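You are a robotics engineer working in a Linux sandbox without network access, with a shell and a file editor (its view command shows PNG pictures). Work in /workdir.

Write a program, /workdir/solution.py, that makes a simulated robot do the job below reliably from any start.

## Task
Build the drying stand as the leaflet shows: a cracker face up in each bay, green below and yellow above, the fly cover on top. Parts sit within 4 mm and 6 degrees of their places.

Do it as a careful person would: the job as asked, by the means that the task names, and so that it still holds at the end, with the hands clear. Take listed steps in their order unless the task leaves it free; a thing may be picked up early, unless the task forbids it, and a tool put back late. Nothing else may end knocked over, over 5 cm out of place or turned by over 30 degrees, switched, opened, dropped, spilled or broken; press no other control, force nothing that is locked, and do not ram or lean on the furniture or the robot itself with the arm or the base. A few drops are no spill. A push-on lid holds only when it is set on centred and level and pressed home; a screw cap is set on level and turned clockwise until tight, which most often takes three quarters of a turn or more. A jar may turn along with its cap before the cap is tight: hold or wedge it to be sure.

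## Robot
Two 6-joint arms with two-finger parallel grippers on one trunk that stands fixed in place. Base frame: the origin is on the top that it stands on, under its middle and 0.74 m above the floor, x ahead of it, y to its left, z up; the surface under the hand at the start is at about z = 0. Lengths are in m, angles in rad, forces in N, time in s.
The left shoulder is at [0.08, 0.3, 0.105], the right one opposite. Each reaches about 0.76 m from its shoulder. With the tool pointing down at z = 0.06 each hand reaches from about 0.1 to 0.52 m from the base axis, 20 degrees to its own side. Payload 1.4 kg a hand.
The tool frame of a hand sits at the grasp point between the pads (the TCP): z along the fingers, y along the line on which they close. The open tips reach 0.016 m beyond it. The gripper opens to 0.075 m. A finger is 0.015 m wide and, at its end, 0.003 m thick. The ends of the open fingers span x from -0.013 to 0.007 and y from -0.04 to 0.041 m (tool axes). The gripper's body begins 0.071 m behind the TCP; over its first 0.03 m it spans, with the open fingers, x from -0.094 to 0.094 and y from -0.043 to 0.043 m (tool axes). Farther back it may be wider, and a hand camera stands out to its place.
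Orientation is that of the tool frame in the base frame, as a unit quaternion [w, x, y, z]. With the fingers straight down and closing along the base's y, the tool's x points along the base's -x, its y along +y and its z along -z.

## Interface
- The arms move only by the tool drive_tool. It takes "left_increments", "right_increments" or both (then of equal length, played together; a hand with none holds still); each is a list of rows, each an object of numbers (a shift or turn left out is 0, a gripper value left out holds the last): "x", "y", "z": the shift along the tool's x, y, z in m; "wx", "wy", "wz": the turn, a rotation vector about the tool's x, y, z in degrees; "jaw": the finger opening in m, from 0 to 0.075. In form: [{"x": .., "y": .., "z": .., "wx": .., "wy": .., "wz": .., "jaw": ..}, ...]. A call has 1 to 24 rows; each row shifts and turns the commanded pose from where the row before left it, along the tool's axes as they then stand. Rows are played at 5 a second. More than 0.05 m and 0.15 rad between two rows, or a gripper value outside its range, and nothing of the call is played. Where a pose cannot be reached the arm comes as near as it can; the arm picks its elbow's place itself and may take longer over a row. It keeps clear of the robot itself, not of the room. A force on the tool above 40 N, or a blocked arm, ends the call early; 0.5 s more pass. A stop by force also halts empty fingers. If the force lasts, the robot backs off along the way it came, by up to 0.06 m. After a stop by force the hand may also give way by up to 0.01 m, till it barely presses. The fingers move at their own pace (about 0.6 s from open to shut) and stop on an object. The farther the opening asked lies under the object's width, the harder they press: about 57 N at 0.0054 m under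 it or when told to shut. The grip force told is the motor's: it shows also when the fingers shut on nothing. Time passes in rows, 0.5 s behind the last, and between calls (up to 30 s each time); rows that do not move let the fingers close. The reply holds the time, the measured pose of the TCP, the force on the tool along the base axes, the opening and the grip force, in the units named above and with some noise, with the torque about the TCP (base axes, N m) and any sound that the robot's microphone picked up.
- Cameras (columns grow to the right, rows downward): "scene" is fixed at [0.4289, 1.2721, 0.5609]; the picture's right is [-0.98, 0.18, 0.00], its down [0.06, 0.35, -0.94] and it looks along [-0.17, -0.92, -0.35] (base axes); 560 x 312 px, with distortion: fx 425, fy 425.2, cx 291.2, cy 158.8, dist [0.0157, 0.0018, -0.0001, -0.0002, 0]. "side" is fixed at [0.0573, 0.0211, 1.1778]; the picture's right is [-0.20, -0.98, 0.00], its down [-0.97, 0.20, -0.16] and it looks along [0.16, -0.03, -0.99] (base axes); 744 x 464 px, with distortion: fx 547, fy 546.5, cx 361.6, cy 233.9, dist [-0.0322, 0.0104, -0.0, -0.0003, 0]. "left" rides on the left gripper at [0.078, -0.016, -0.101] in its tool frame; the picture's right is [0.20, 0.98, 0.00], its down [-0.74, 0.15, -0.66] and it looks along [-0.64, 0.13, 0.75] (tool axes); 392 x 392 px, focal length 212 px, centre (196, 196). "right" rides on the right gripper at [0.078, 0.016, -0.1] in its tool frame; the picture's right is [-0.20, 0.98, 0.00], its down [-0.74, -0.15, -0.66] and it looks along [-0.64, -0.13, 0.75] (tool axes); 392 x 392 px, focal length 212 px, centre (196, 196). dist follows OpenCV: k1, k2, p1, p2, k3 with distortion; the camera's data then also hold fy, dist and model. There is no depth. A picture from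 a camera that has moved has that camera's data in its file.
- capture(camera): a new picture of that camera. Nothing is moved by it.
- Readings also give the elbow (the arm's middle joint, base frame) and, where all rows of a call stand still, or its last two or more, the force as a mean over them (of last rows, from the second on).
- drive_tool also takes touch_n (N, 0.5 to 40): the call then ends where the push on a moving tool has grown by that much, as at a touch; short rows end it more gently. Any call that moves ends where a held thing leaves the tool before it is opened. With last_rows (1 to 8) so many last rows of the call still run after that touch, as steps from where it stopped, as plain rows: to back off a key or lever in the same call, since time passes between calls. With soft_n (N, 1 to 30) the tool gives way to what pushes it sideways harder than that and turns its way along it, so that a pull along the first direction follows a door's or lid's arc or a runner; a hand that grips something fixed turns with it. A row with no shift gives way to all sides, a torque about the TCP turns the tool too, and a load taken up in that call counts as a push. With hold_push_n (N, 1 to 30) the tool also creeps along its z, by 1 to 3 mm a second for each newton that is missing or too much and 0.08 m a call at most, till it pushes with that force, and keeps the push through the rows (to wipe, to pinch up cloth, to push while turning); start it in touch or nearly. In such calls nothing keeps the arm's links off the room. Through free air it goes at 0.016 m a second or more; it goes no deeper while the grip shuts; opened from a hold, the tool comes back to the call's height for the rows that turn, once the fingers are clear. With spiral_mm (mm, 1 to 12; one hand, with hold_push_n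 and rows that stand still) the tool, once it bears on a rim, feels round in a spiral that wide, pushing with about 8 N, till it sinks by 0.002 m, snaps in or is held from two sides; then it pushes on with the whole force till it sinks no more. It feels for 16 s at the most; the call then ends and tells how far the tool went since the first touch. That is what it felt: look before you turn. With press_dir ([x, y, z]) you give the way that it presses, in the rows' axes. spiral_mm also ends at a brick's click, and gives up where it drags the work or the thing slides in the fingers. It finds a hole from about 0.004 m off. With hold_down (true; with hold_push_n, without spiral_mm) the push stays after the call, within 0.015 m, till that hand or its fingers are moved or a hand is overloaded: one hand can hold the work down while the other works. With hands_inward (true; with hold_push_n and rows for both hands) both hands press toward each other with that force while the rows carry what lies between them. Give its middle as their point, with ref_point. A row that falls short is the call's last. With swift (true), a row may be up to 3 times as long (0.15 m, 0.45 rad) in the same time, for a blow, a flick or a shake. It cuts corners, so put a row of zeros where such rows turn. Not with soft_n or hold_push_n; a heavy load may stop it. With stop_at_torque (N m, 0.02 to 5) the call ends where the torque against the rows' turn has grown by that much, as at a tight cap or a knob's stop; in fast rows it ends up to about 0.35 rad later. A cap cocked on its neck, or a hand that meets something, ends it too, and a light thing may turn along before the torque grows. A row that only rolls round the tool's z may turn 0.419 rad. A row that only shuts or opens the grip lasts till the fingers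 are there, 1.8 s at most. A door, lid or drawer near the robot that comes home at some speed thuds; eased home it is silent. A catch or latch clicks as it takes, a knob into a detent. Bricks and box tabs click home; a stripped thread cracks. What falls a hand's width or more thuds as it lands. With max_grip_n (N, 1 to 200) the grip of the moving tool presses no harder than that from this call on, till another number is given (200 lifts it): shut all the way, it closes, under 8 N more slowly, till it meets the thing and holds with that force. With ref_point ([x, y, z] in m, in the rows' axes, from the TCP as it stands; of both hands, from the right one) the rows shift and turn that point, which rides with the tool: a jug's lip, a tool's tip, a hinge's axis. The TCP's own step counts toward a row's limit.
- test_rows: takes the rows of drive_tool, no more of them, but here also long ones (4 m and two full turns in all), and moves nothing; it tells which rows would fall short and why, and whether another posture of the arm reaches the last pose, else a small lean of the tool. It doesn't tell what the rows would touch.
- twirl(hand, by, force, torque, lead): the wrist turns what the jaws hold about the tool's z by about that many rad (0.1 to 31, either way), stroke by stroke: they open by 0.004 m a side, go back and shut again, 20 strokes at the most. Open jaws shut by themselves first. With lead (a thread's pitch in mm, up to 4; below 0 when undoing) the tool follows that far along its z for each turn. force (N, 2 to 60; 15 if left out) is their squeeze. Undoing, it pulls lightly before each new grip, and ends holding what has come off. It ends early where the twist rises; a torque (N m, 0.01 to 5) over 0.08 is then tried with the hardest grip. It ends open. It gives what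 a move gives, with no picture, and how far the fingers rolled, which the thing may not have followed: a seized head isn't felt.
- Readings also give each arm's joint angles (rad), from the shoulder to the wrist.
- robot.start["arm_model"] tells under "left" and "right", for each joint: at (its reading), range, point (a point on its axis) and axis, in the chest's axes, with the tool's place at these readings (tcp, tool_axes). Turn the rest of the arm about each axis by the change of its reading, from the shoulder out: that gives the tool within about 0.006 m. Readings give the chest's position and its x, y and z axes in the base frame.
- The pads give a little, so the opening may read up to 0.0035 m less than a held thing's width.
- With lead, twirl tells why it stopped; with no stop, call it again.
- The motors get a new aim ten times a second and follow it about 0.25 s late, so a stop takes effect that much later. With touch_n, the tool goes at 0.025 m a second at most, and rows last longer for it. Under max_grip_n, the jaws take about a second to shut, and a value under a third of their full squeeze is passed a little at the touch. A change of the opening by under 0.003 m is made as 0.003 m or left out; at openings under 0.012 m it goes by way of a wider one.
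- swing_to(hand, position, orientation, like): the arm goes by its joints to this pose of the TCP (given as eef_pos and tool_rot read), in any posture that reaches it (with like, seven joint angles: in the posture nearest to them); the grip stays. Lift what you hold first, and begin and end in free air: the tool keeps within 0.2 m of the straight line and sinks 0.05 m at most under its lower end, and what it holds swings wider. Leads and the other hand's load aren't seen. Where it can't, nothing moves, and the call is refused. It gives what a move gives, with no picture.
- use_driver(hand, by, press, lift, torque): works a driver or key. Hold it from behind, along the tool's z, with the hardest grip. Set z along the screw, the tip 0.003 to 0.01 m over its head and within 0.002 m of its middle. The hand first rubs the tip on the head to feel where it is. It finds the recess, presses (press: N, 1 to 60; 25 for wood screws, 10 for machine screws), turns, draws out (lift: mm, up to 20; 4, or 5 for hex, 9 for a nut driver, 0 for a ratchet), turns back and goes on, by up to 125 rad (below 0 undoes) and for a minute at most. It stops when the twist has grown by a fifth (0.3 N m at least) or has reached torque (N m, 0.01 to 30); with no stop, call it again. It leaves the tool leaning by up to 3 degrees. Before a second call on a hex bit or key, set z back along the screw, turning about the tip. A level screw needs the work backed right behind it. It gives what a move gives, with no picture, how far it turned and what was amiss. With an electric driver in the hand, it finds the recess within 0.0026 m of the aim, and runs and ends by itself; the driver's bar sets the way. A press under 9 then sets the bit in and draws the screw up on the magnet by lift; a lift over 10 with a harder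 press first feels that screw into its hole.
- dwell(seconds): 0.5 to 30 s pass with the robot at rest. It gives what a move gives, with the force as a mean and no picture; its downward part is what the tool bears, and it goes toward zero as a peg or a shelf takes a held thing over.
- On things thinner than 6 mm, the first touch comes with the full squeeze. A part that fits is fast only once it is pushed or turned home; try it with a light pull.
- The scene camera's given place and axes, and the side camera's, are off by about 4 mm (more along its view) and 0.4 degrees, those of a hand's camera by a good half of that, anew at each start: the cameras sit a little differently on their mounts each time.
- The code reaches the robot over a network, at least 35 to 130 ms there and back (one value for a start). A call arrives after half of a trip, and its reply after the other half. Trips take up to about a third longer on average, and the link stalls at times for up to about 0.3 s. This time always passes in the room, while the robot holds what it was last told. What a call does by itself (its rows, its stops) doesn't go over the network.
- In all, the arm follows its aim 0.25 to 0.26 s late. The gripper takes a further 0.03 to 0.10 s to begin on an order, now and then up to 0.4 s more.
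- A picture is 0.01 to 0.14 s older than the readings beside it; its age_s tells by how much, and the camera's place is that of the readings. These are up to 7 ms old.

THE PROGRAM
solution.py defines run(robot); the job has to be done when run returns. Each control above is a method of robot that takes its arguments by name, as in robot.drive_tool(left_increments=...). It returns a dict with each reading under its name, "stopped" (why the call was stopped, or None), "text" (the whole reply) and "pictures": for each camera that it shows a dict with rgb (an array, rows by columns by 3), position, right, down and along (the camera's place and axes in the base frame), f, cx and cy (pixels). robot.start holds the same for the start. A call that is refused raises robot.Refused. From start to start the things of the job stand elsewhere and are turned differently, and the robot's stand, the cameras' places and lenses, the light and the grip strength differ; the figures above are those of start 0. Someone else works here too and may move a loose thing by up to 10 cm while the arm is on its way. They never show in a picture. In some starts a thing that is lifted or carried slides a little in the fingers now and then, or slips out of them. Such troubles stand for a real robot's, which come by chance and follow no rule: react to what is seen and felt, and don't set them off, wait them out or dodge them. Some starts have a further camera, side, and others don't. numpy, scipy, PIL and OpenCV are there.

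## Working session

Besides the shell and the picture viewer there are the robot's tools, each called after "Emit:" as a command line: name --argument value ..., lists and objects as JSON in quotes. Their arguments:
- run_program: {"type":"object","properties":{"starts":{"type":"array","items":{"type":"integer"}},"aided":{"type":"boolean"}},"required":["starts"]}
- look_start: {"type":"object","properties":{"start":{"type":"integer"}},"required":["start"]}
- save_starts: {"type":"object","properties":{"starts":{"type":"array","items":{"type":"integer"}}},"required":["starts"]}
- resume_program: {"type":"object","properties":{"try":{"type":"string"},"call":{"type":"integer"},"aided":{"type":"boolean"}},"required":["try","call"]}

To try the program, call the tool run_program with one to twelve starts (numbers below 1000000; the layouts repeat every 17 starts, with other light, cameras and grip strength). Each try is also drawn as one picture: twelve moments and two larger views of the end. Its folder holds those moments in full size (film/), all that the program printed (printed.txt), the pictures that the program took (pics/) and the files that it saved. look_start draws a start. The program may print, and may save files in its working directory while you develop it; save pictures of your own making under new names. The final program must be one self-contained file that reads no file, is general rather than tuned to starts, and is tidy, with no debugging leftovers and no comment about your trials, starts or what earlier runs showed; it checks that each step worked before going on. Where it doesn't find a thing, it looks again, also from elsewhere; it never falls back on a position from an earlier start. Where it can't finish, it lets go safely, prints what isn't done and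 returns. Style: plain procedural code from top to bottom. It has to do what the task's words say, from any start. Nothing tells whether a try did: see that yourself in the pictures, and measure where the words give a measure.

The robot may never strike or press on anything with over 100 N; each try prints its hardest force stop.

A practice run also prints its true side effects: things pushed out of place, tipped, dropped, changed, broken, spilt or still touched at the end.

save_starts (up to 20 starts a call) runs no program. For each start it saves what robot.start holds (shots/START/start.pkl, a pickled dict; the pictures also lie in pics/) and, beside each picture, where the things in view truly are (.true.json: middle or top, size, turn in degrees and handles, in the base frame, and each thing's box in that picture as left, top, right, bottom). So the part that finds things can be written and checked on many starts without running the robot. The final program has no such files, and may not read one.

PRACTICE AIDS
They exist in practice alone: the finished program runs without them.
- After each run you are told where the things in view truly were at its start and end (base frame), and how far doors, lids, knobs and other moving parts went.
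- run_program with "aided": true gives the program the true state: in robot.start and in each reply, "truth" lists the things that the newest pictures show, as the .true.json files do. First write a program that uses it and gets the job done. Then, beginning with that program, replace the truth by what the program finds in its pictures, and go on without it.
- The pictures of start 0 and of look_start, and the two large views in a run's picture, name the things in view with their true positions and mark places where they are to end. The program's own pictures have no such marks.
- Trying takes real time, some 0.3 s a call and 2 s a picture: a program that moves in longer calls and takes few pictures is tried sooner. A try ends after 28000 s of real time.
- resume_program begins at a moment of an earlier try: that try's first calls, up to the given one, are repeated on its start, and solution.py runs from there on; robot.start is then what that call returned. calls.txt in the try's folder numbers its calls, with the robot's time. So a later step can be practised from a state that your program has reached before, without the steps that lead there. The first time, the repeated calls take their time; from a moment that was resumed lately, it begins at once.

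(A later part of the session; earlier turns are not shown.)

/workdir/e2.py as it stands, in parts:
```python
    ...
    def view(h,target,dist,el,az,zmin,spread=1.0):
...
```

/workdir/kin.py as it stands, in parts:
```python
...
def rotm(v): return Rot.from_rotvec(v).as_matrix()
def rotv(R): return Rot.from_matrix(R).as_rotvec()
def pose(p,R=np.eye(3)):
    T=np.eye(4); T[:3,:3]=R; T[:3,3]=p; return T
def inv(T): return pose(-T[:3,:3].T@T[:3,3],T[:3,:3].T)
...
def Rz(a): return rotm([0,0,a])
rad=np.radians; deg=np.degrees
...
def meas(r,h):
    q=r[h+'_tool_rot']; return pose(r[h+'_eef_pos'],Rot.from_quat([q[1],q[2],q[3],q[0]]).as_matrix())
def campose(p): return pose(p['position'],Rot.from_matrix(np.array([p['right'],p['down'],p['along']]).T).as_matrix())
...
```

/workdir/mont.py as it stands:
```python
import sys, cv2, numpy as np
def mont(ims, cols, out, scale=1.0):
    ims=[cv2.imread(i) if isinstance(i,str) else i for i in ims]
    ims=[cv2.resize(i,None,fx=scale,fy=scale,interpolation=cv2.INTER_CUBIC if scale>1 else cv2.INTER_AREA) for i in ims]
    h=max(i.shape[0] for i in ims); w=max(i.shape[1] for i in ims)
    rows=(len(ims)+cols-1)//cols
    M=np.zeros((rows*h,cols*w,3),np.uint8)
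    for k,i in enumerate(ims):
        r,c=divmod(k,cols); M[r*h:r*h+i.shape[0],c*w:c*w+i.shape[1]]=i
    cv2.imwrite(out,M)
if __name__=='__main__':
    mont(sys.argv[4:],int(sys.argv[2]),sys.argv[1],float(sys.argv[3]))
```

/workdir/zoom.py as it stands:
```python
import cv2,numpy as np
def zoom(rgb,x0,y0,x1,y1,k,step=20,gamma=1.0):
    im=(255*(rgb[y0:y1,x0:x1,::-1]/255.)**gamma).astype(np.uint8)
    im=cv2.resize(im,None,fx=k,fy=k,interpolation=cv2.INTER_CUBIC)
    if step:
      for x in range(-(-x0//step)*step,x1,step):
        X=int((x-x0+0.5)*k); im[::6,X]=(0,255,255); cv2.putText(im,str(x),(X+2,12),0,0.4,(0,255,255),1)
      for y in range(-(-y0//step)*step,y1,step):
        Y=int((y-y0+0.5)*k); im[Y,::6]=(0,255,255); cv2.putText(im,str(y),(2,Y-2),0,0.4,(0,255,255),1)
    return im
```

View /workdir/v/a.png

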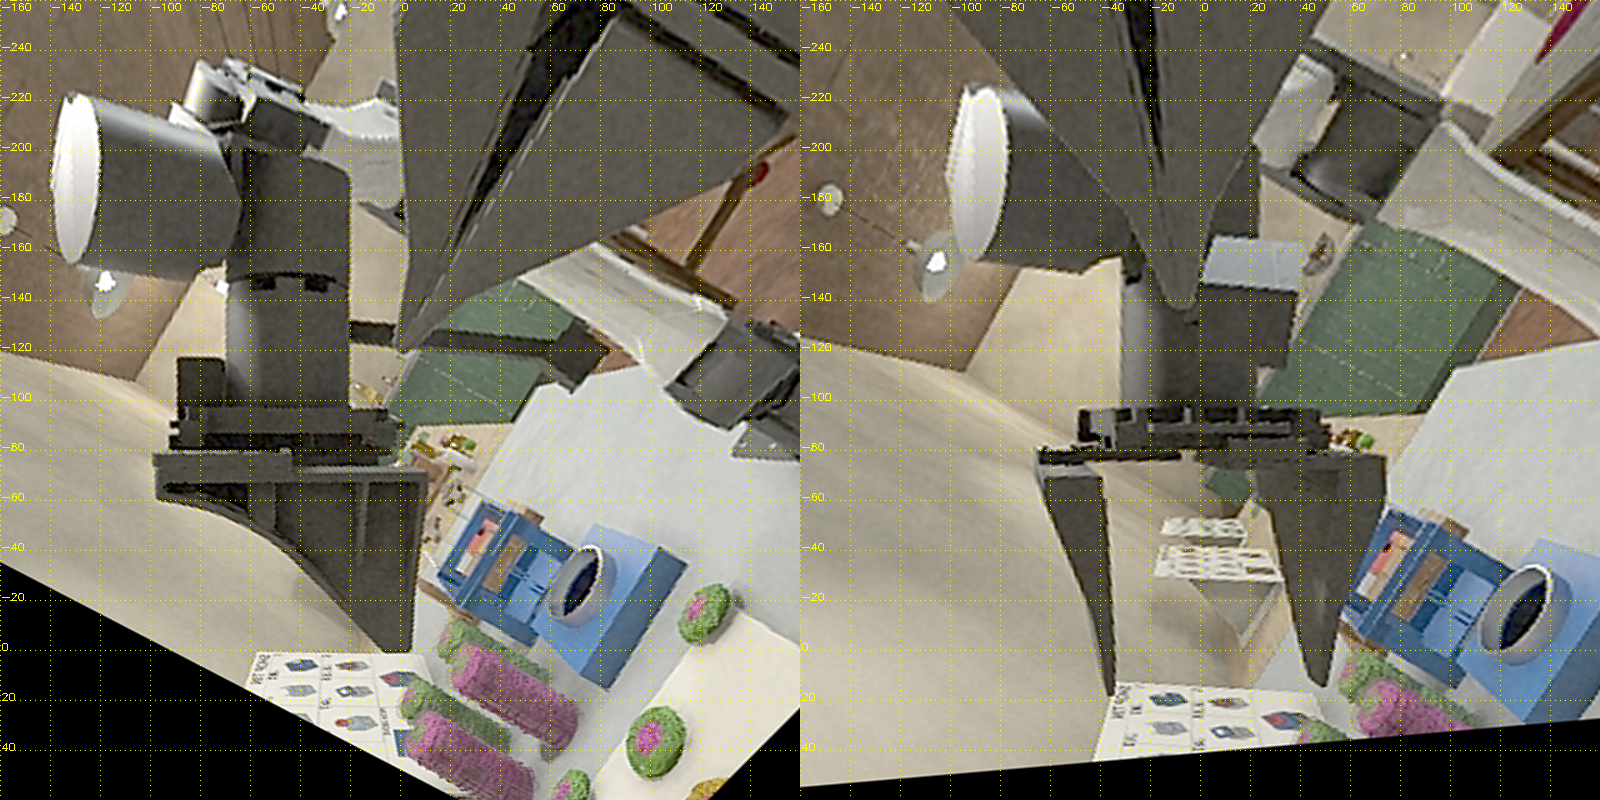

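```bash
cd /workdir; cat > vis.py <<'E'
from scipy.spatial import ConvexHull
NONE,WOOD,BAMBOO,YELLOW,GREEN,PURPLE,RED,WHITE,HOLE,HAND=range(10)
HUES={WOOD:(-58,-22,0.22,1.2),BAMBOO:(-84,-58,0.3,1.05),YELLOW:(-95,-70,0.85,9),GREEN:(-150,-97,0.35,9),PURPLE:(24,60,0.35,9),RED:(-8,24,0.55,9)}
def solid(points,colour,edges=True):
    points=np.array(points,float)/1000; hull=ConvexHull(points); eq=hull.equations; rows=[]
    for i in range(len(eq) if edges else 0):
        for k,j in enumerate(hull.neighbors[i]):
            if j>i and eq[i,:3]@eq[j,:3]<0.9999:
                a,b=points[np.delete(hull.simplices[i],k)]; n=max(1,round(np.linalg.norm(b-a)/0.003))
                rows+=[np.r_[a+(s+.5)/n*(b-a),(b-a)/n,eq[i],eq[j]] for s in range(n)]
    mid=points.mean(0)
    return dict(colour=colour,planes=np.unique(eq.round(6),axis=0),edges=np.array(rows).reshape(-1,14),mid=mid,radius=np.linalg.norm(points-mid,axis=1).max(),points=points)
def box(x,y,z,colour,edges=True): return solid([(a,b,c) for a in x for b in y for c in z],colour,edges)
def lathe(profile,colour,x=0,y=0,edges=True):
    a=np.arange(20)*np.pi/10
    return solid([(x+1.006*r*np.cos(t),y+1.006*r*np.sin(t),z) for z,r in profile for t in a],colour,edges)
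G=dict(hx=130,hy=30,rb=7.5,rp=8.5,rr=5.3,end=114,rail=38,div=38,dw=2,dh=12,net=2,t0=20,t1=44,t2=100,t3=120,r0=6.5,r1=10.5,r2=7,r3=4,r4=2,cov=30,knob=10)
def shapes(g):
    holes=lambda r,z:[lathe([(z-0.1,r),(z+0.05,r)],HOLE,sx*g['hx'],sy*g['hy']) for sx in (-1,1) for sy in (-1,1)]
    def frame(c,r):
        S=[box((-g['end'],g['end']),(-g['rail'],g['rail']),(0.5,g['net']),c,False)]
        for s in (-1,1):
            S+=[box((s*g['end'],s*146),(-46,46),(0,16),c),box((-g['end'],g['end']),(s*g['rail'],s*46),(0,16),BAMBOO),box((s*g['div']-g['dw'],s*g['div']+g['dw']),(-g['rail'],g['rail']),(0.5,g['dh']),BAMBOO)]
        return S+holes(r,16)
    return dict(base=[box((-146,146),(-58,58),(0,28),WOOD)]+holes(g['rb'],28),purple=frame(PURPLE,g['rp']),red=frame(RED,g['rr']),
        holder=[box((-110,110),(-18,18),(0,20),WOOD)],
        post=[lathe([(0,g['r0']),(g['t0'],g['r0'])],BAMBOO),lathe([(g['t0'],g['r1']),(g['t1'],g['r1'])],BAMBOO),lathe([(g['t1'],g['r2']),(g['t2'],g['r2'])],BAMBOO),lathe([(g['t2'],g['r3']),(g['t3'],g['r3']),(127,g['r4'])],BAMBOO)],
        cover=[box((-112,112),(-46,46),(0,g['cov']),WHITE,False),lathe([(g['cov'],g['knob']),(52,g['knob'])],WHITE,edges=False)])
def finger(s): return [solid([(x,s*y,z) for x,y,z in [(8,-.5,17),(8,4,17),(-7,-.5,17),(-7,4,17),(8,-.5,-66),(8,27,-48),(8,27,-70),(-55,-.5,-38),(-55,18,-40),(-75,-.5,-70),(-75,25,-70)]],HAND,False),box((-95,10),(-s*36,s*27),(-78,-62),HAND,False)]
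FINGERS={s:finger(s) for s in (-1,1)}; PALM=[box((-95,4),(-52,52),(-98,-70),HAND,False),box((-75,-14),(-30,30),(-200,-98),HAND,False)]
def hand_solids(T,jaw): return [(T,PALM)]+[(T@pose([0,s*jaw/2,0]),FINGERS[s]) for s in (-1,1)]
def ramp(x,a,b): return np.clip((x-a)/(b-a),0,1)
def develop(pic):
    rgb=pic['rgb'].astype(np.float32); soft=cv2.GaussianBlur(rgb,(0,0),0.8)+4
    u=np.log(soft[...,0]/soft[...,1]); v=np.log(soft[...,2]/soft[...,1])
    grey=(np.hypot(u,v)<0.25)&(soft[...,1]>45)
    if grey.sum()>1000: u-=np.median(u[grey]); v-=np.median(v[grey])
    hue=np.degrees(np.arctan2(v,u)); sat=np.hypot(u,v)
    P=np.zeros((10,)+u.shape,np.float32)
    for c,(a,b,lo,hi) in HUES.items(): P[c]=ramp(hue,a-4,a+4)*ramp(hue,b+4,b-4)*ramp(sat,0.6*lo,1.3*lo)*ramp(sat,1.2*hi,0.9*hi)
    return dict(rgb=cv2.GaussianBlur(rgb,(0,0),0.6),P=P,f=pic['f'],c=np.array([pic['cx'],pic['cy']])-0.5)
def project(view,Q): return Q[...,:2]/np.maximum(Q[...,2:],1e-3)*view['f']+view['c']
def apply(T,P): return P@T[:3,:3].T+T[:3,3]
def cast(view,C,scene,px):
    d=np.c_[(px-view['c'])/view['f'],np.ones(len(px))]; d/=np.linalg.norm(d,axis=1)[:,None]
    depth=np.full(len(px),9.); hit=np.full(len(px),-1); colour=np.zeros(len(px),int); k=0
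    for T,S in scene:
        M=inv(T)@C; o=M[:3,3]; D=d@M[:3,:3].T
        for s in S:
            k+=1; w=s['mid']-o; near=np.flatnonzero(w@w-np.maximum(D@w,0)**2<s['radius']**2)
            if not len(near): continue
            den=D[near]@s['planes'][:,:3].T; t=-(s['planes'][:,:3]@o+s['planes'][:,3])/np.where(np.abs(den)<1e-9,1e-9,den)
            t0=np.where(den<0,t,-9).max(1); t1=np.where(den>=0,t,9).min(1)
            ok=(t0<t1)&(t0>0)&(t0<depth[near]); i=near[ok]
            depth[i]=t0[ok]; hit[i]=k; colour[i]=s['colour']
    return hit,colour,depth
def outline(view,C,scene,use):
    out=[]; k=0
    for b,(T,S) in enumerate(scene):
        M=inv(C)@T; o=np.r_[inv(M)[:3,3],1]
        for s in S:
            k+=1; E=s['edges']
            if b not in use or not len(E): continue
            f1=E[:,6:10]@o; f2=E[:,10:14]@o; keep=(f1>0)!=(f2>0); E=E[keep]
            Q=apply(M,E[:,:3]); px=project(view,Q); t=project(view,apply(M,E[:,:3]+E[:,3:6]))-px
            ln=np.linalg.norm(t,axis=1)+1e-9; n=np.c_[t[:,1],-t[:,0]]/ln[:,None]
            n*=np.sign(np.sum(n*(px-project(view,Q+0.02*(apply(M,s['mid'])-Q))),1))[:,None]
            ok=(Q[:,2]>0.02)&(px.min(1)>4)&(px.max(1)<387)
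            out.append(np.c_[E[:,:3],px,n,np.minimum(ln,4)/4,np.full((len(E),3),(b,k,s['colour']))][ok])
    if not out: return None
    A=np.concatenate(out); px=A[:,3:5]; n=A[:,5:7]; N=len(A)
    hit,col,_=cast(view,C,scene,np.r_[px-0.7*n,px+0.7*n,px+3*n,px-3*n]); hit=hit.reshape(4,N); col=col.reshape(4,N)
    ok=(hit[0]==A[:,9])&(col[1]!=A[:,10])&(col[2]!=A[:,10])&(col!=HAND).all(0)
    return dict(P=A[ok,:3],px=px[ok],n=n[ok],w=A[ok,7],body=A[ok,8].astype(int),solid=A[ok,9].astype(int),inner=A[ok,10].astype(int),outer=col[1][ok])
def pick(img,px): 
    px=px.astype(np.float32); return cv2.remap(img,px[...,0],px[...,1],cv2.INTER_LINEAR,borderMode=cv2.BORDER_REPLICATE)
def classes(view,c,px):
    out=np.zeros(px.shape[:-1],np.float32)
    for k in np.unique(c): out[c==k]=pick(view['P'][k],px[c==k])
    return out
MODE=['b']
def match(view,E,reach):
    s=np.arange(-reach-3,reach+3.01,0.5); line=E['px'][:,None]+s[None,:,None]*E['n'][:,None]
    I=pick(view['rgb'],line); Pi=classes(view,E['inner'],line); Po=classes(view,E['outer'],line)
    dI=I[:,7:-5]-I[:,5:-7]; g=np.linalg.norm(dI,axis=2)/(I[:,6:-6].mean(2)+25)
    lose=np.maximum(Pi[:,2:-10],Pi[:,3:-9])-Pi[:,10:-2]; gain=np.maximum(Po[:,10:-2],Po[:,9:-3])-Po[:,2:-10]
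    fits=np.clip(np.maximum(lose,np.where(np.isin(E['outer'],(NONE,HOLE))[:,None],0,0.5*(lose+gain))),0,1)
    hole=E['inner']==HOLE
    fits[hole]=(Po[:,10:-2]*np.maximum(ramp(I[:,10:-2].sum(2)/(I[:,2:-10].sum(2)+1),1.05,1.5),np.clip(gain,0,1)))[hole]
    s=s[6:-6]; peak=np.zeros(g.shape,bool); peak[:,1:-1]=(g[:,1:-1]>=g[:,:-2])&(g[:,1:-1]>g[:,2:])
    score=fits*np.minimum(g,0.25)**0.5*peak*np.exp(-0.5*(s/reach)**2)
    j=np.clip(score.argmax(1),1,len(s)-2); i=np.arange(len(j)); a,b,c=g[i,j-1],g[i,j],g[i,j+1]
    off=s[j]+0.25*np.clip((a-c)/np.minimum(a-2*b+c,-1e-9),-1,1)
    return off,fits[i,j]*peak[i,j]*ramp(b,0.02,0.12)
def shift(view,E,reach):
    d=np.arange(-reach,reach+1,2.); D=np.stack(np.meshgrid(d,d),-1).reshape(-1,2)
    k=np.flatnonzero(E['inner']!=HOLE)[::2]; at=E['px'][k,None]+D[None]; n=E['n'][k,None]
    score=sum(E['w'][k]@np.clip(classes(view,E['inner'][k],at-m*n)-classes(view,E['inner'][k],at+m*n),-0.3,1) for m in (2,5))
    return D[score.argmax()]
def twist(x): return pose(x[:3],rotm(x[3:]))
def jac(view,Q,n):
    g=np.c_[n,-np.sum(n*Q[:,:2],1)/Q[:,2]]*(view['f']/Q[:,2:]); return g
def draw(view,C,scene,use,reach=3,k=3):
    im=cv2.resize(view['rgb'][:,:,::-1].clip(0,255).astype(np.uint8),None,fx=k,fy=k,interpolation=cv2.INTER_CUBIC)
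    E=outline(view,C,scene,use)
    if E is None or not len(E['px']): return im
    off,q=match(view,E,reach)
    for p,n,o,w in zip(E['px'],E['n'],off,q):
        a=((p+0.5)*k-0.5).round().astype(int); cv2.circle(im,tuple(a.tolist()),1,(0,255,0) if w>0.3 and abs(o)<0.7 else (0,255,255) if w>0.3 else (0,0,255),-1)
    return im
E
cat > cal.py <<'E'
from kin import *
exec(open('vis.py').read())
from mont import mont
NAMES={'drying stand base':'base','purple net frame':'purple','red net frame':'red','post holder':'holder','bamboo post':'post','white fly cover':'cover'}
def bodies(things):
    B=[]
    for t in things:
        if t['name'] in NAMES and not any(np.allclose(b[2],t['centre'],atol=0.003) for b in B):
            B.append((NAMES[t['name']],pose(t['centre'][:2]+[t['foot_top_z'][0]],Rz(rad(t['yaw']))),t['centre']))
    return [list(b[:2]) for b in B]
def pnp(view,C0,scene,use,hs,coarse=True,C=None):
    C=C0.copy() if C is None else C
    sc=lambda C:scene+[(C@T,S) for T,S in hs]
    if coarse:
        E=outline(view,C,sc(C),use); d=shift(view,E,30)/view['f']/1.25; C=C@twist(np.array([0,0,0,d[1],-d[0],0]))
    for reach in ((14,10,6,4,3,2) if coarse else (3,2)):
        E=outline(view,C,sc(C),use); off,q=match(view,E,reach); tgt=E['px']+off[:,None]*E['n']
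        W=np.einsum('nij,nj->ni',np.array([scene[b][0][:3] for b in E['body']]),np.c_[E['P'],np.ones(len(off))])
        for it in range(4):
            Q=apply(inv(C),W); r=np.sum((project(view,Q)-tgt)*E['n'],1); g=jac(view,Q,E['n'])
            J=-np.c_[g,np.cross(Q,g)]; sg=0.25*reach
            w=q*E['w']/(1+(r/sg)**2)/sg**2
            D=inv(C0)@C; e=np.r_[D[:3,3],rotv(D[:3,:3])]; Pr=np.diag([1/0.015**2]*3+[1/0.08**2]*3)
            H=J.T@(w[:,None]*J)+Pr; C=C@twist(-np.linalg.solve(H,J.T@(w*r)+Pr@e))
    good=np.sum(E['w']*(q>0.3)*(np.abs(r)<1))/E['w'].sum()
    return C,good,np.linalg.inv(H),dict(E,r=r,q=q,w2=w)
if __name__=='__main__':
    SH=shapes(G); ims=[]; out={}
    for s in (1,4,7,12):
        D=pickle.load(open(f'runs/004_start{s}/log.pkl','rb')); L=D['log'][:48]
        B=bodies([t for l in L for t in l['truth']]); scene=[(T,SH[n]) for n,T in B]; use=range(len(B)); t0=time.time(); res=[]
        for i,l in enumerate(L):
            h=l['cam']; view=develop(l['pic']); C0=campose(l['pic']); hs=hand_solids(inv(C0)@meas(l['r'],h),0)
            C,good,cov,E=pnp(view,C0,scene,use,hs); res.append((C,good,cov))
            if i in (10,33): ims.append(draw(view,C,scene+[(C@T,S) for T,S in hs],use,k=2))
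        print(s,(time.time()-t0)/48,np.round([r[1] for r in res],2).tolist())
        out[s]=res
    pickle.dump(out,open('cal0.pkl','wb')); mont(ims[:4],2,'v/a.png')
E
python3 cal.py
```

```text
1 0.20244561632474264 [0.85, 0.89, 0.75, 0.88, 0.87, 0.83, 0.85, 0.83, 0.88, 0.83, 0.87, 0.87, 0.81, 0.88, 0.86, 0.79, 0.77, 0.77, 0.82, 0.79, 0.86, 0.87, 0.87, 0.86, 0.83, 0.83, 0.8, 0.79, 0.82, 0.79, 0.77, 0.77, 0.77, 0.81, 0.82, 0.86, 0.76, 0.81, 0.76, 0.8, 0.75, 0.77, 0.77, 0.77, 0.77, 0.79, 0.77, 0.77]
4 0.1920325607061386 [0.89, 0.78, 0.74, 0.89, 0.81, 0.86, 0.75, 0.76, 0.78, 0.84, 0.89, 0.85, 0.78, 0.81, 0.79, 0.83, 0.81, 0.75, 0.73, 0.83, 0.8, 0.86, 0.85, 0.73, 0.86, 0.92, 0.87, 0.93, 0.89, 0.92, 0.9, 0.82, 0.89, 0.85, 0.9, 0.83, 0.9, 0.91, 0.83, 0.93, 0.84, 0.9, 0.87, 0.9, 0.87, 0.88, 0.85, 0.82]
7 0.1943582942088445 [0.88, 0.9, 0.78, 0.85, 0.86, 0.89, 0.92, 0.89, 0.91, 0.9, 0.85, 0.79, 0.92, 0.86, 0.87, 0.84, 0.92, 0.86, 0.89, 0.86, 0.89, 0.91, 0.89, 0.83, 0.85, 0.82, 0.8, 0.85, 0.74, 0.75, 0.76, 0.77, 0.81, 0.82, 0.87, 0.86, 0.85, 0.8, 0.75, 0.75, 0.83, 0.85, 0.78, 0.83, 0.83, 0.84, 0.84, 0.82]
12 0.21604339281717935 [0.89, 0.91, 0.83, 0.94, 0.92, 0.9, 0.92, 0.89, 0.91, 0.85, 0.88, 0.89, 0.89, 0.87, 0.86, 0.86, 0.84, 0.8, 0.82, 0.88, 0.91, 0.9, 0.9, 0.9, 0.83, 0.84, 0.81, 0.85, 0.84, 0.86, 0.79, 0.81, 0.85, 0.93, 0.82, 0.81, 0.82, 0.85, 0.88, 0.8, 0.79, 0.83, 0.8, 0.88, 0.81, 0.86, 0.86, 0.82]
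```

View /workdir/v/a.png

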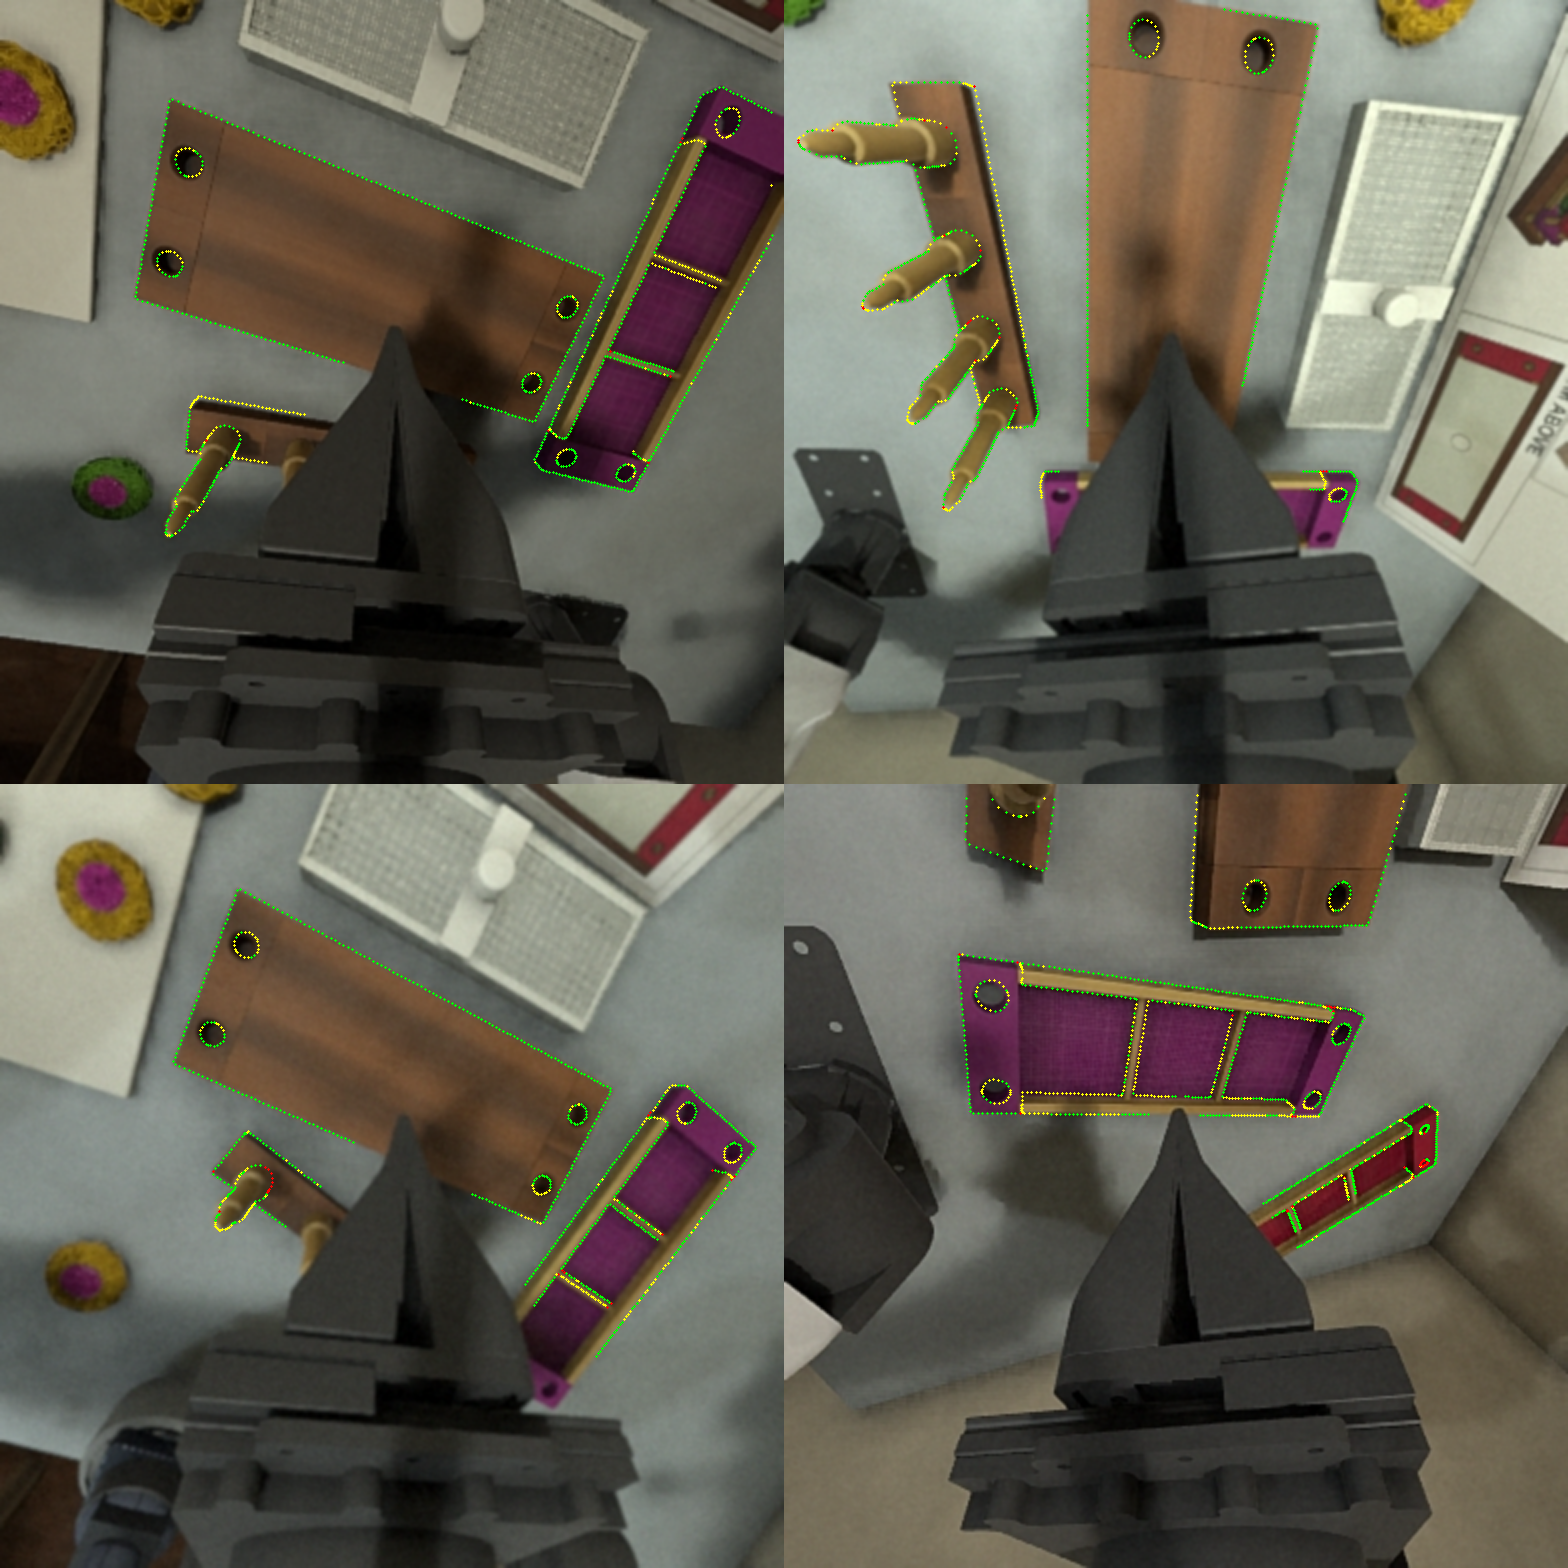

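```bash
cd /workdir; cat > ba.py <<'E'
from cal import *
import sys
sets=[]
cal0=pickle.load(open('cal0.pkl','rb'))
for s in (1,4,7,12):
    L=pickle.load(open(f'runs/004_start{s}/log.pkl','rb'))['log'][:48]
    sets.append(dict(s=s,L=L,B=bodies([t for l in L for t in l['truth']]),C=[r[0] for r in cal0[s]]))
L=[l for l in pickle.load(open('runs/003_start0/log.pkl','rb'))][:7]
B=bodies([t for l in L for t in l['truth']]); SH=shapes(G); Cs=[]
for l in L:
    C0=campose(l['pic']); C,good,_,_=pnp(develop(l['pic']),C0,[(T,SH[n]) for n,T in B],range(len(B)),hand_solids(inv(C0)@meas(l['r'],l['cam']),0.075)); Cs.append(C); print(l['tag'],good)
sets.append(dict(s=0,L=L,B=B,C=Cs,w=4))
for S in sets: S['B0']=[T.copy() for n,T in S['B']]
keys=[k for k in G if k not in('cov','knob')]; g=dict(G); bias=np.zeros(2); ng=len(keys)+2
for it in range(5):
    SH=shapes(g); SP=[shapes({**g,k:g[k]+0.05}) for k in keys]
    Hg=np.eye(ng)*0.05; bg=np.zeros(ng); store=[]; allr=[]
    for S in sets:
        nb=3*len(S['B']); H=np.zeros((nb+ng,)*2); b=np.zeros(nb+ng); cams=[]
        scene=[(T,SH[n]) for n,T in S['B']]; sol=[(n,j) for n,T in S['B'] for j in range(len(SH[n]))]
        for i,l in enumerate(S['L']):
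            view=develop(l['pic']); C=S['C'][i]; h=l['cam']; X=inv(campose(l['pic']))@meas(l['r'],h)
            E=outline(view,C,scene+hand_solids(C@X,l['r'][h+'_gripper_width']),range(len(scene))); off,q=match(view,E,(5,4,3,3,3)[it])
            W=np.einsum('nij,nj->ni',np.array([scene[k][0][:3] for k in E['body']]),np.c_[E['P'],np.ones(len(off))]); Q=apply(inv(C),W)
            gq=jac(view,Q,E['n']); Jc=-np.c_[gq,np.cross(Q,gq)]; gw=gq@C[:3,:3].T; J=np.zeros((len(off),nb+ng)); ar=np.arange(len(off))
            arm=W-np.array([scene[k][0][:3,3] for k in E['body']])
            J[ar,3*E['body']]=gw[:,0]; J[ar,3*E['body']+1]=gw[:,1]; J[ar,3*E['body']+2]=np.cross(arm,gw)[:,2]
            for k in np.unique(E['solid']):
                m=E['solid']==k; n,j=sol[k-1]; gb=gw[m]@scene[E['body'][m][0]][0][:3,:3]; s0=(gb@SH[n][j]['points'].T).max(1)
                for a,sp in enumerate(SP): J[m,nb+a]=((gb@sp[n][j]['points'].T).max(1)-s0)/0.05
            Ii=pick(view['rgb'],(E['px']+(off-2)[:,None]*E['n'])[None])[0].sum(1)+30; Io=pick(view['rgb'],(E['px']+(off+2)[:,None]*E['n'])[None])[0].sum(1)+30
            J[:,-2]=1; J[:,-1]=(Ii-Io)/(Ii+Io)
            r=-off+J[:,-2:]@bias; sg=(1,0.7,0.5,0.4,0.4)[it]; w=q*E['w']/(1+(r/sg)**2)/0.25*S.get('w',1); allr.append(r[q>0.3])
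            Hcc=Jc.T@(w[:,None]*Jc)+np.diag([1e2]*3+[1e1]*3); Hcb=Jc.T@(w[:,None]*J); bc=Jc.T@(w*r); K=np.linalg.solve(Hcc,np.c_[Hcb,bc])
            H+=J.T@(w[:,None]*J)-Hcb.T@K[:,:-1]; b+=J.T@(w*r)-Hcb.T@K[:,-1]; cams.append(K)
        for k,((n,T),T0) in enumerate(zip(S['B'],S['B0'])):
            e=np.r_[T[:2,3]-T0[:2,3],rotv(T[:3,:3]@T0[:3,:3].T)[2]]; p=np.array([1/3e-4**2]*2+[1/0.005**2])
            H[3*k:3*k+3,3*k:3*k+3]+=np.diag(p); b[3*k:3*k+3]+=p*e
        K=np.linalg.solve(H[:nb,:nb],np.c_[H[:nb,nb:],b[:nb]]); Hg+=H[nb:,nb:]-H[nb:,:nb]@K[:,:-1]; bg+=b[nb:]-H[nb:,:nb]@K[:,-1]; store.append((K,cams))
    dg=-np.linalg.solve(Hg,bg)
    for S,(K,cams) in zip(sets,store):
        db=-K[:,-1]-K[:,:-1]@dg
        for k,(n,T) in enumerate(S['B']): T[:2,3]+=db[3*k:3*k+2]; T[:3,:3]=Rz(db[3*k+2])@T[:3,:3]
        for i,Kc in enumerate(cams): S['C'][i]=S['C'][i]@twist(-Kc[:,-1]-Kc[:,:-1]@np.r_[db,dg])
    for a,k in enumerate(keys): g[k]+=dg[a]
    bias+=dg[-2:]
    print(it,'mad',np.median(np.abs(np.concatenate(allr))).round(3),{k:round(float(g[k]),2) for k in keys},bias.round(3),flush=True)
for S in sets: print(S['s'],[(n,np.round(1000*(T[:2,3]-T0[:2,3]),1).tolist()) for (n,T),T0 in zip(S['B'],S['B0'])])
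pickle.dump((g,[dict(s=S['s'],B=S['B'],C=S['C']) for S in sets]),open('ba.pkl','wb'))
S=sets[-1]; SH=shapes(g); scene=[(T,SH[n]) for n,T in S['B']]
mont([draw(develop(S['L'][i]['pic']),S['C'][i],scene,range(len(scene)),k=3)[:700] for i in (0,2,3,4)],2,'v/a.png',0.8)
E
time python3 ba.py
```

```text
post side 0.6355699771674537
purple top 0.7431086482870991
purple end 0.6462464434930871
purple side 0.715339839595145
red end 0.8288773139981422
base end 0.8451249921503077
base top 0.835589819612933
0 mad 0.41 {'hx': 130.22, 'hy': 29.36, 'rb': 8.16, 'rp': 8.73, 'rr': 5.4, 'end': 115.16, 'rail': 38.43, 'div': 38.73, 'dw': 2.0, 'dh': 11.31, 'net': 2.0, 't0': 19.64, 't1': 45.7, 't2': 100.83, 't3': 119.96, 'r0': 7.0, 'r1': 10.5, 'r2': 7.21, 'r3': 4.12, 'r4': 1.48} [-0.214  0.829]
1 mad 0.241 {'hx': 130.45, 'hy': 29.21, 'rb': 8.49, 'rp': 8.78, 'rr': 5.4, 'end': 115.44, 'rail': 38.5, 'div': 38.91, 'dw': 2.0, 'dh': 11.18, 'net': 2.0, 't0': 19.66, 't1': 46.44, 't2': 101.24, 't3': 119.57, 'r0': 7.06, 'r1': 10.51, 'r2': 7.24, 'r3': 4.09, 'r4': 1.32} [-0.221  0.97 ]
2 mad 0.223 {'hx': 130.67, 'hy': 29.14, 'rb': 8.76, 'rp': 8.81, 'rr': 5.41, 'end': 115.52, 'rail': 38.5, 'div': 38.98, 'dw': 2.03, 'dh': 11.1, 'net': 2.0, 't0': 19.8, 't1': 46.94, 't2': 101.56, 't3': 119.36, 'r0': 7.1, 'r1': 10.53, 'r2': 7.24, 'r3': 4.08, 'r4': 1.25} [-0.212  1.024]
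3 mad 0.215 {'hx': 130.8, 'hy': 29.1, 'rb': 8.94, 'rp': 8.82, 'rr': 5.44, 'end': 115.55, 'rail': 38.49, 'div': 39.02, 'dw': 2.06, 'dh': 11.02, 'net': 2.0, 't0': 19.91, 't1': 47.36, 't2': 101.75, 't3': 119.26, 'r0': 7.11, 'r1': 10.55, 'r2': 7.24, 'r3': 4.08, 'r4': 1.21} [-0.205  1.052]
4 mad 0.21 {'hx': 130.88, 'hy': 29.08, 'rb': 9.07, 'rp': 8.83, 'rr': 5.46, 'end': 115.56, 'rail': 38.49, 'div': 39.03, 'dw': 2.08, 'dh': 10.97, 'net': 2.0, 't0': 19.98, 't1': 47.57, 't2': 101.86, 't3': 119.2, 'r0': 7.09, 'r1': 10.55, 'r2': 7.24, 'r3': 4.08, 'r4': 1.18} [-0.201  1.07 ]
1 [('base', [0.2, -0.0]), ('post', [-0.1, 0.1]), ('post', [0.1, 0.4]), ('post', [0.3, -0.3]), ('post', [-0.5, 0.1]), ('purple', [0.4, -0.0]), ('red', [0.1, -0.2]), ('cover', [0.0, 0.0]), ('holder', [-0.3, 0.0])]
4 [('base', [-0.1, -0.3]), ('post', [0.3, -0.3]), ('post', [-0.0, -0.3]), ('post', [-0.3, -0.4]), ('post', [0.4, 0.6]), ('purple', [-0.1, 0.6]), ('red', [-0.1, 0.1]), ('cover', [0.0, 0.0]), ('holder', [-0.1, 0.1])]
7 [('base', [-0.3, 0.0]), ('post', [-0.1, -0.1]), ('post', [-0.0, -0.0]), ('post', [-0.0, 0.1]), ('post', [0.0, 0.1]), ('purple', [0.5, 0.1]), ('red', [-0.1, -0.5]), ('cover', [0.0, 0.0]), ('holder', [-0.0, 0.3])]
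12 [('base', [0.1, -0.1]), ('post', [-0.0, -0.2]), ('post', [-0.5, -0.0]), ('post', [0.2, 0.1]), ('post', [-0.1, 0.1]), ('purple', [0.4, 0.2]), ('red', [-0.2, -0.5]), ('cover', [0.0, 0.0]), ('holder', [0.1, 0.3])]
0 [('base', [0.0, -0.5]), ('post', [-0.4, 0.2]), ('post', [-0.4, 0.4]), ('post', [-0.2, 0.0]), ('post', [0.3, 0.3]), ('purple', [0.1, -0.2]), ('red', [0.0, -0.1]), ('cover', [0.0, 0.0]), ('holder', [0.5, -0.1])]
real	0m49.944s
user	1m26.532s
sys	0m0.598s
```

View /workdir/v/a.png

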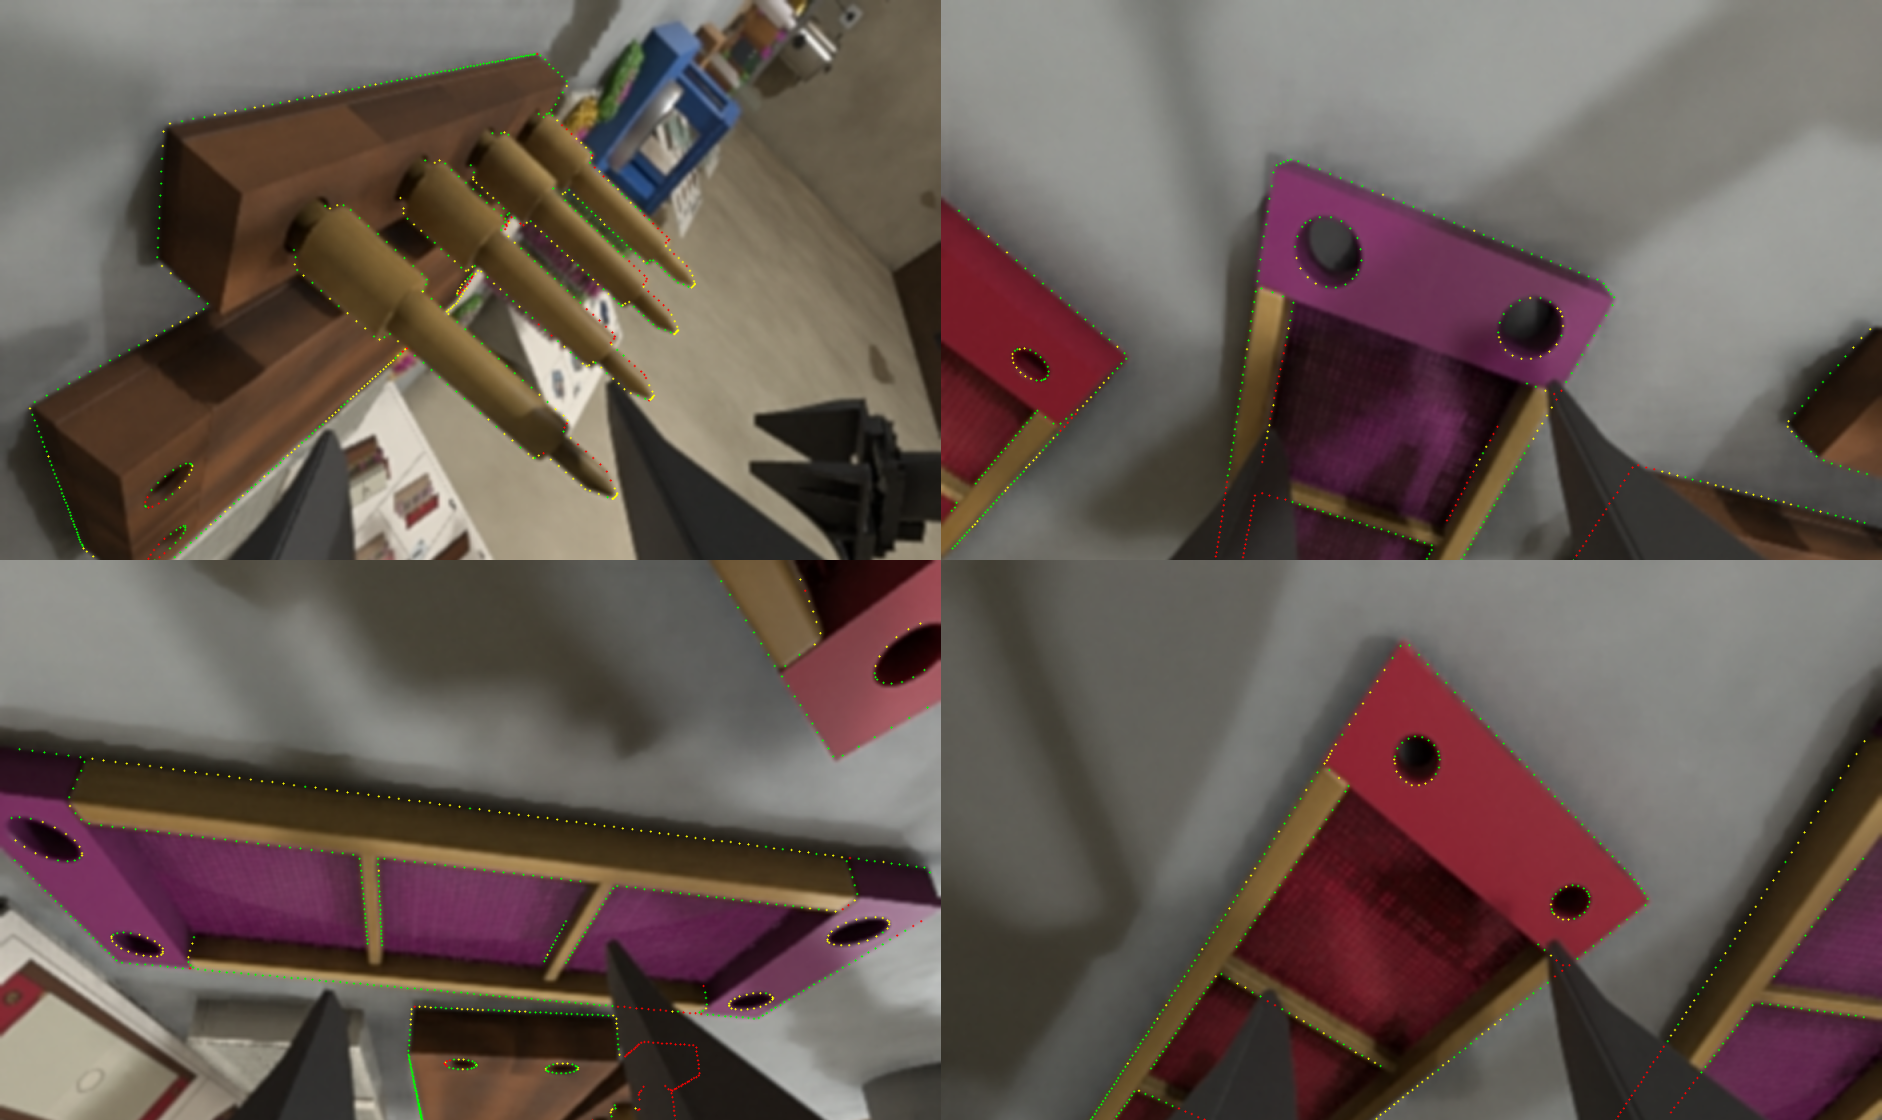

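```bash
cd /workdir; python3 - <<'E'
s=open('vis.py').read()
s=s.replace("g=np.linalg.norm(dI,axis=2)/(I[:,6:-6].mean(2)+25)","g=np.linalg.norm(dI,axis=2); rel=g/(I[:,6:-6].mean(2)+12)")
s=s.replace("score=fits*np.minimum(g,0.25)**0.5","score=fits*np.minimum(rel,0.4)**0.5").replace("ramp(b,0.02,0.12)","ramp(rel[i,j],0.04,0.2)")
s=s.replace("rgb=cv2.GaussianBlur(rgb,(0,0),0.6),","rgb=cv2.GaussianBlur(255*(rgb/255)**GAM,(0,0),0.6),raw=pic['rgb'],").replace("MODE=['b']","import os\nGAM=float(os.environ.get('GAM',1.6))")
s=s.replace("view['rgb'][:,:,::-1].clip(0,255).astype(np.uint8)","view['raw'][:,:,::-1]")
s=s.replace("G=dict(hx=130,hy=30,rb=7.5,rp=8.5,rr=5.3,end=114,rail=38,div=38,dw=2,dh=12,net=2,t0=20,t1=44,t2=100,t3=120,r0=6.5,r1=10.5,r2=7,r3=4,r4=2,","G=dict(hx=131,hy=29,rb=8.5,rp=8.5,rr=5.3,end=115.6,rail=38.5,div=39,dw=2,dh=11,net=2,t0=20,t1=48,t2=102,t3=119,r0=7,r1=10.5,r2=7.2,r3=4,r4=1.2,")
open('vis.py','w').write(s)
E
export OMP_NUM_THREADS=1 OPENBLAS_NUM_THREADS=1; (GAM=1.0 python3 ba.py | grep '^[4] mad' > /tmp/o1 &  GAM=2.2 python3 ba.py | grep '^4 mad' > /tmp/o2; wait; cat /tmp/o1 /tmp/o2); GAM=1.6 python3 ba.py | grep '^4 mad'
python3 -c "
from cal import *
from zoom import zoom
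g,S=pickle.load(open('ba.pkl','rb')); S=S[-1]; L=pickle.load(open('runs/003_start0/log.pkl','rb'))
T=[T for n,T in S['B'] if n=='post' and T[1,3]<0][0]; C=S['C'][0]; d=T[:3,3]-C[:3,3]; e=np.cross(d,[0,0,1]); e/=np.linalg.norm(e)
z=np.arange(0.005,0.135,0.0001); a=np.arange(-0.02,0.02,0.0001); Z,A=np.meshgrid(z,a)
P=T[:3,3]+A[...,None]*e+Z[...,None]*[0,0,1]; v=develop(L[0]['pic']); px=project(v,apply(inv(C),P)).astype('f')
im=cv2.remap(L[0]['pic']['rgb'][:,:,::-1].copy(),px[...,0],px[...,1],cv2.INTER_CUBIC)
for k in range(0,1300,50): im[::6,k]=(0,255,255); cv2.putText(im,str(round(z[k]*1000)),(k+1,10),0,.35,(0,255,255))
for k in range(0,400,50): im[k,::6]=(0,255,255)
cv2.imwrite('v/a.png',im); print(C[:3,3]-T[:3,3])
"
```

```text
4 mad 0.193 {'hx': 130.94, 'hy': 29.04, 'rb': 9.24, 'rp': 8.88, 'rr': 5.51, 'end': 115.56, 'rail': 38.52, 'div': 39.04, 'dw': 2.11, 'dh': 10.82, 'net': 2.0, 't0': 19.92, 't1': 47.78, 't2': 101.93, 't3': 119.12, 'r0': 7.05, 'r1': 10.56, 'r2': 7.24, 'r3': 4.07, 'r4': 1.02} [-0.194  0.385]
4 mad 0.184 {'hx': 130.88, 'hy': 29.02, 'rb': 9.3, 'rp': 8.95, 'rr': 5.6, 'end': 115.47, 'rail': 38.48, 'div': 39.0, 'dw': 2.24, 'dh': 10.7, 'net': 2.0, 't0': 19.96, 't1': 47.7, 't2': 102.0, 't3': 119.2, 'r0': 7.05, 'r1': 10.59, 'r2': 7.23, 'r3': 4.07, 'r4': 1.06} [-0.205 -0.114]
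4 mad 0.184 {'hx': 130.9, 'hy': 29.02, 'rb': 9.27, 'rp': 8.91, 'rr': 5.54, 'end': 115.52, 'rail': 38.51, 'div': 39.01, 'dw': 2.19, 'dh': 10.74, 'net': 2.0, 't0': 20.0, 't1': 47.72, 't2': 101.96, 't3': 119.15, 'r0': 7.04, 'r1': 10.58, 'r2': 7.24, 'r3': 4.08, 'r4': 1.05} [-0.201  0.071]
[-0.09290194 -0.10987003  0.07585383]
```

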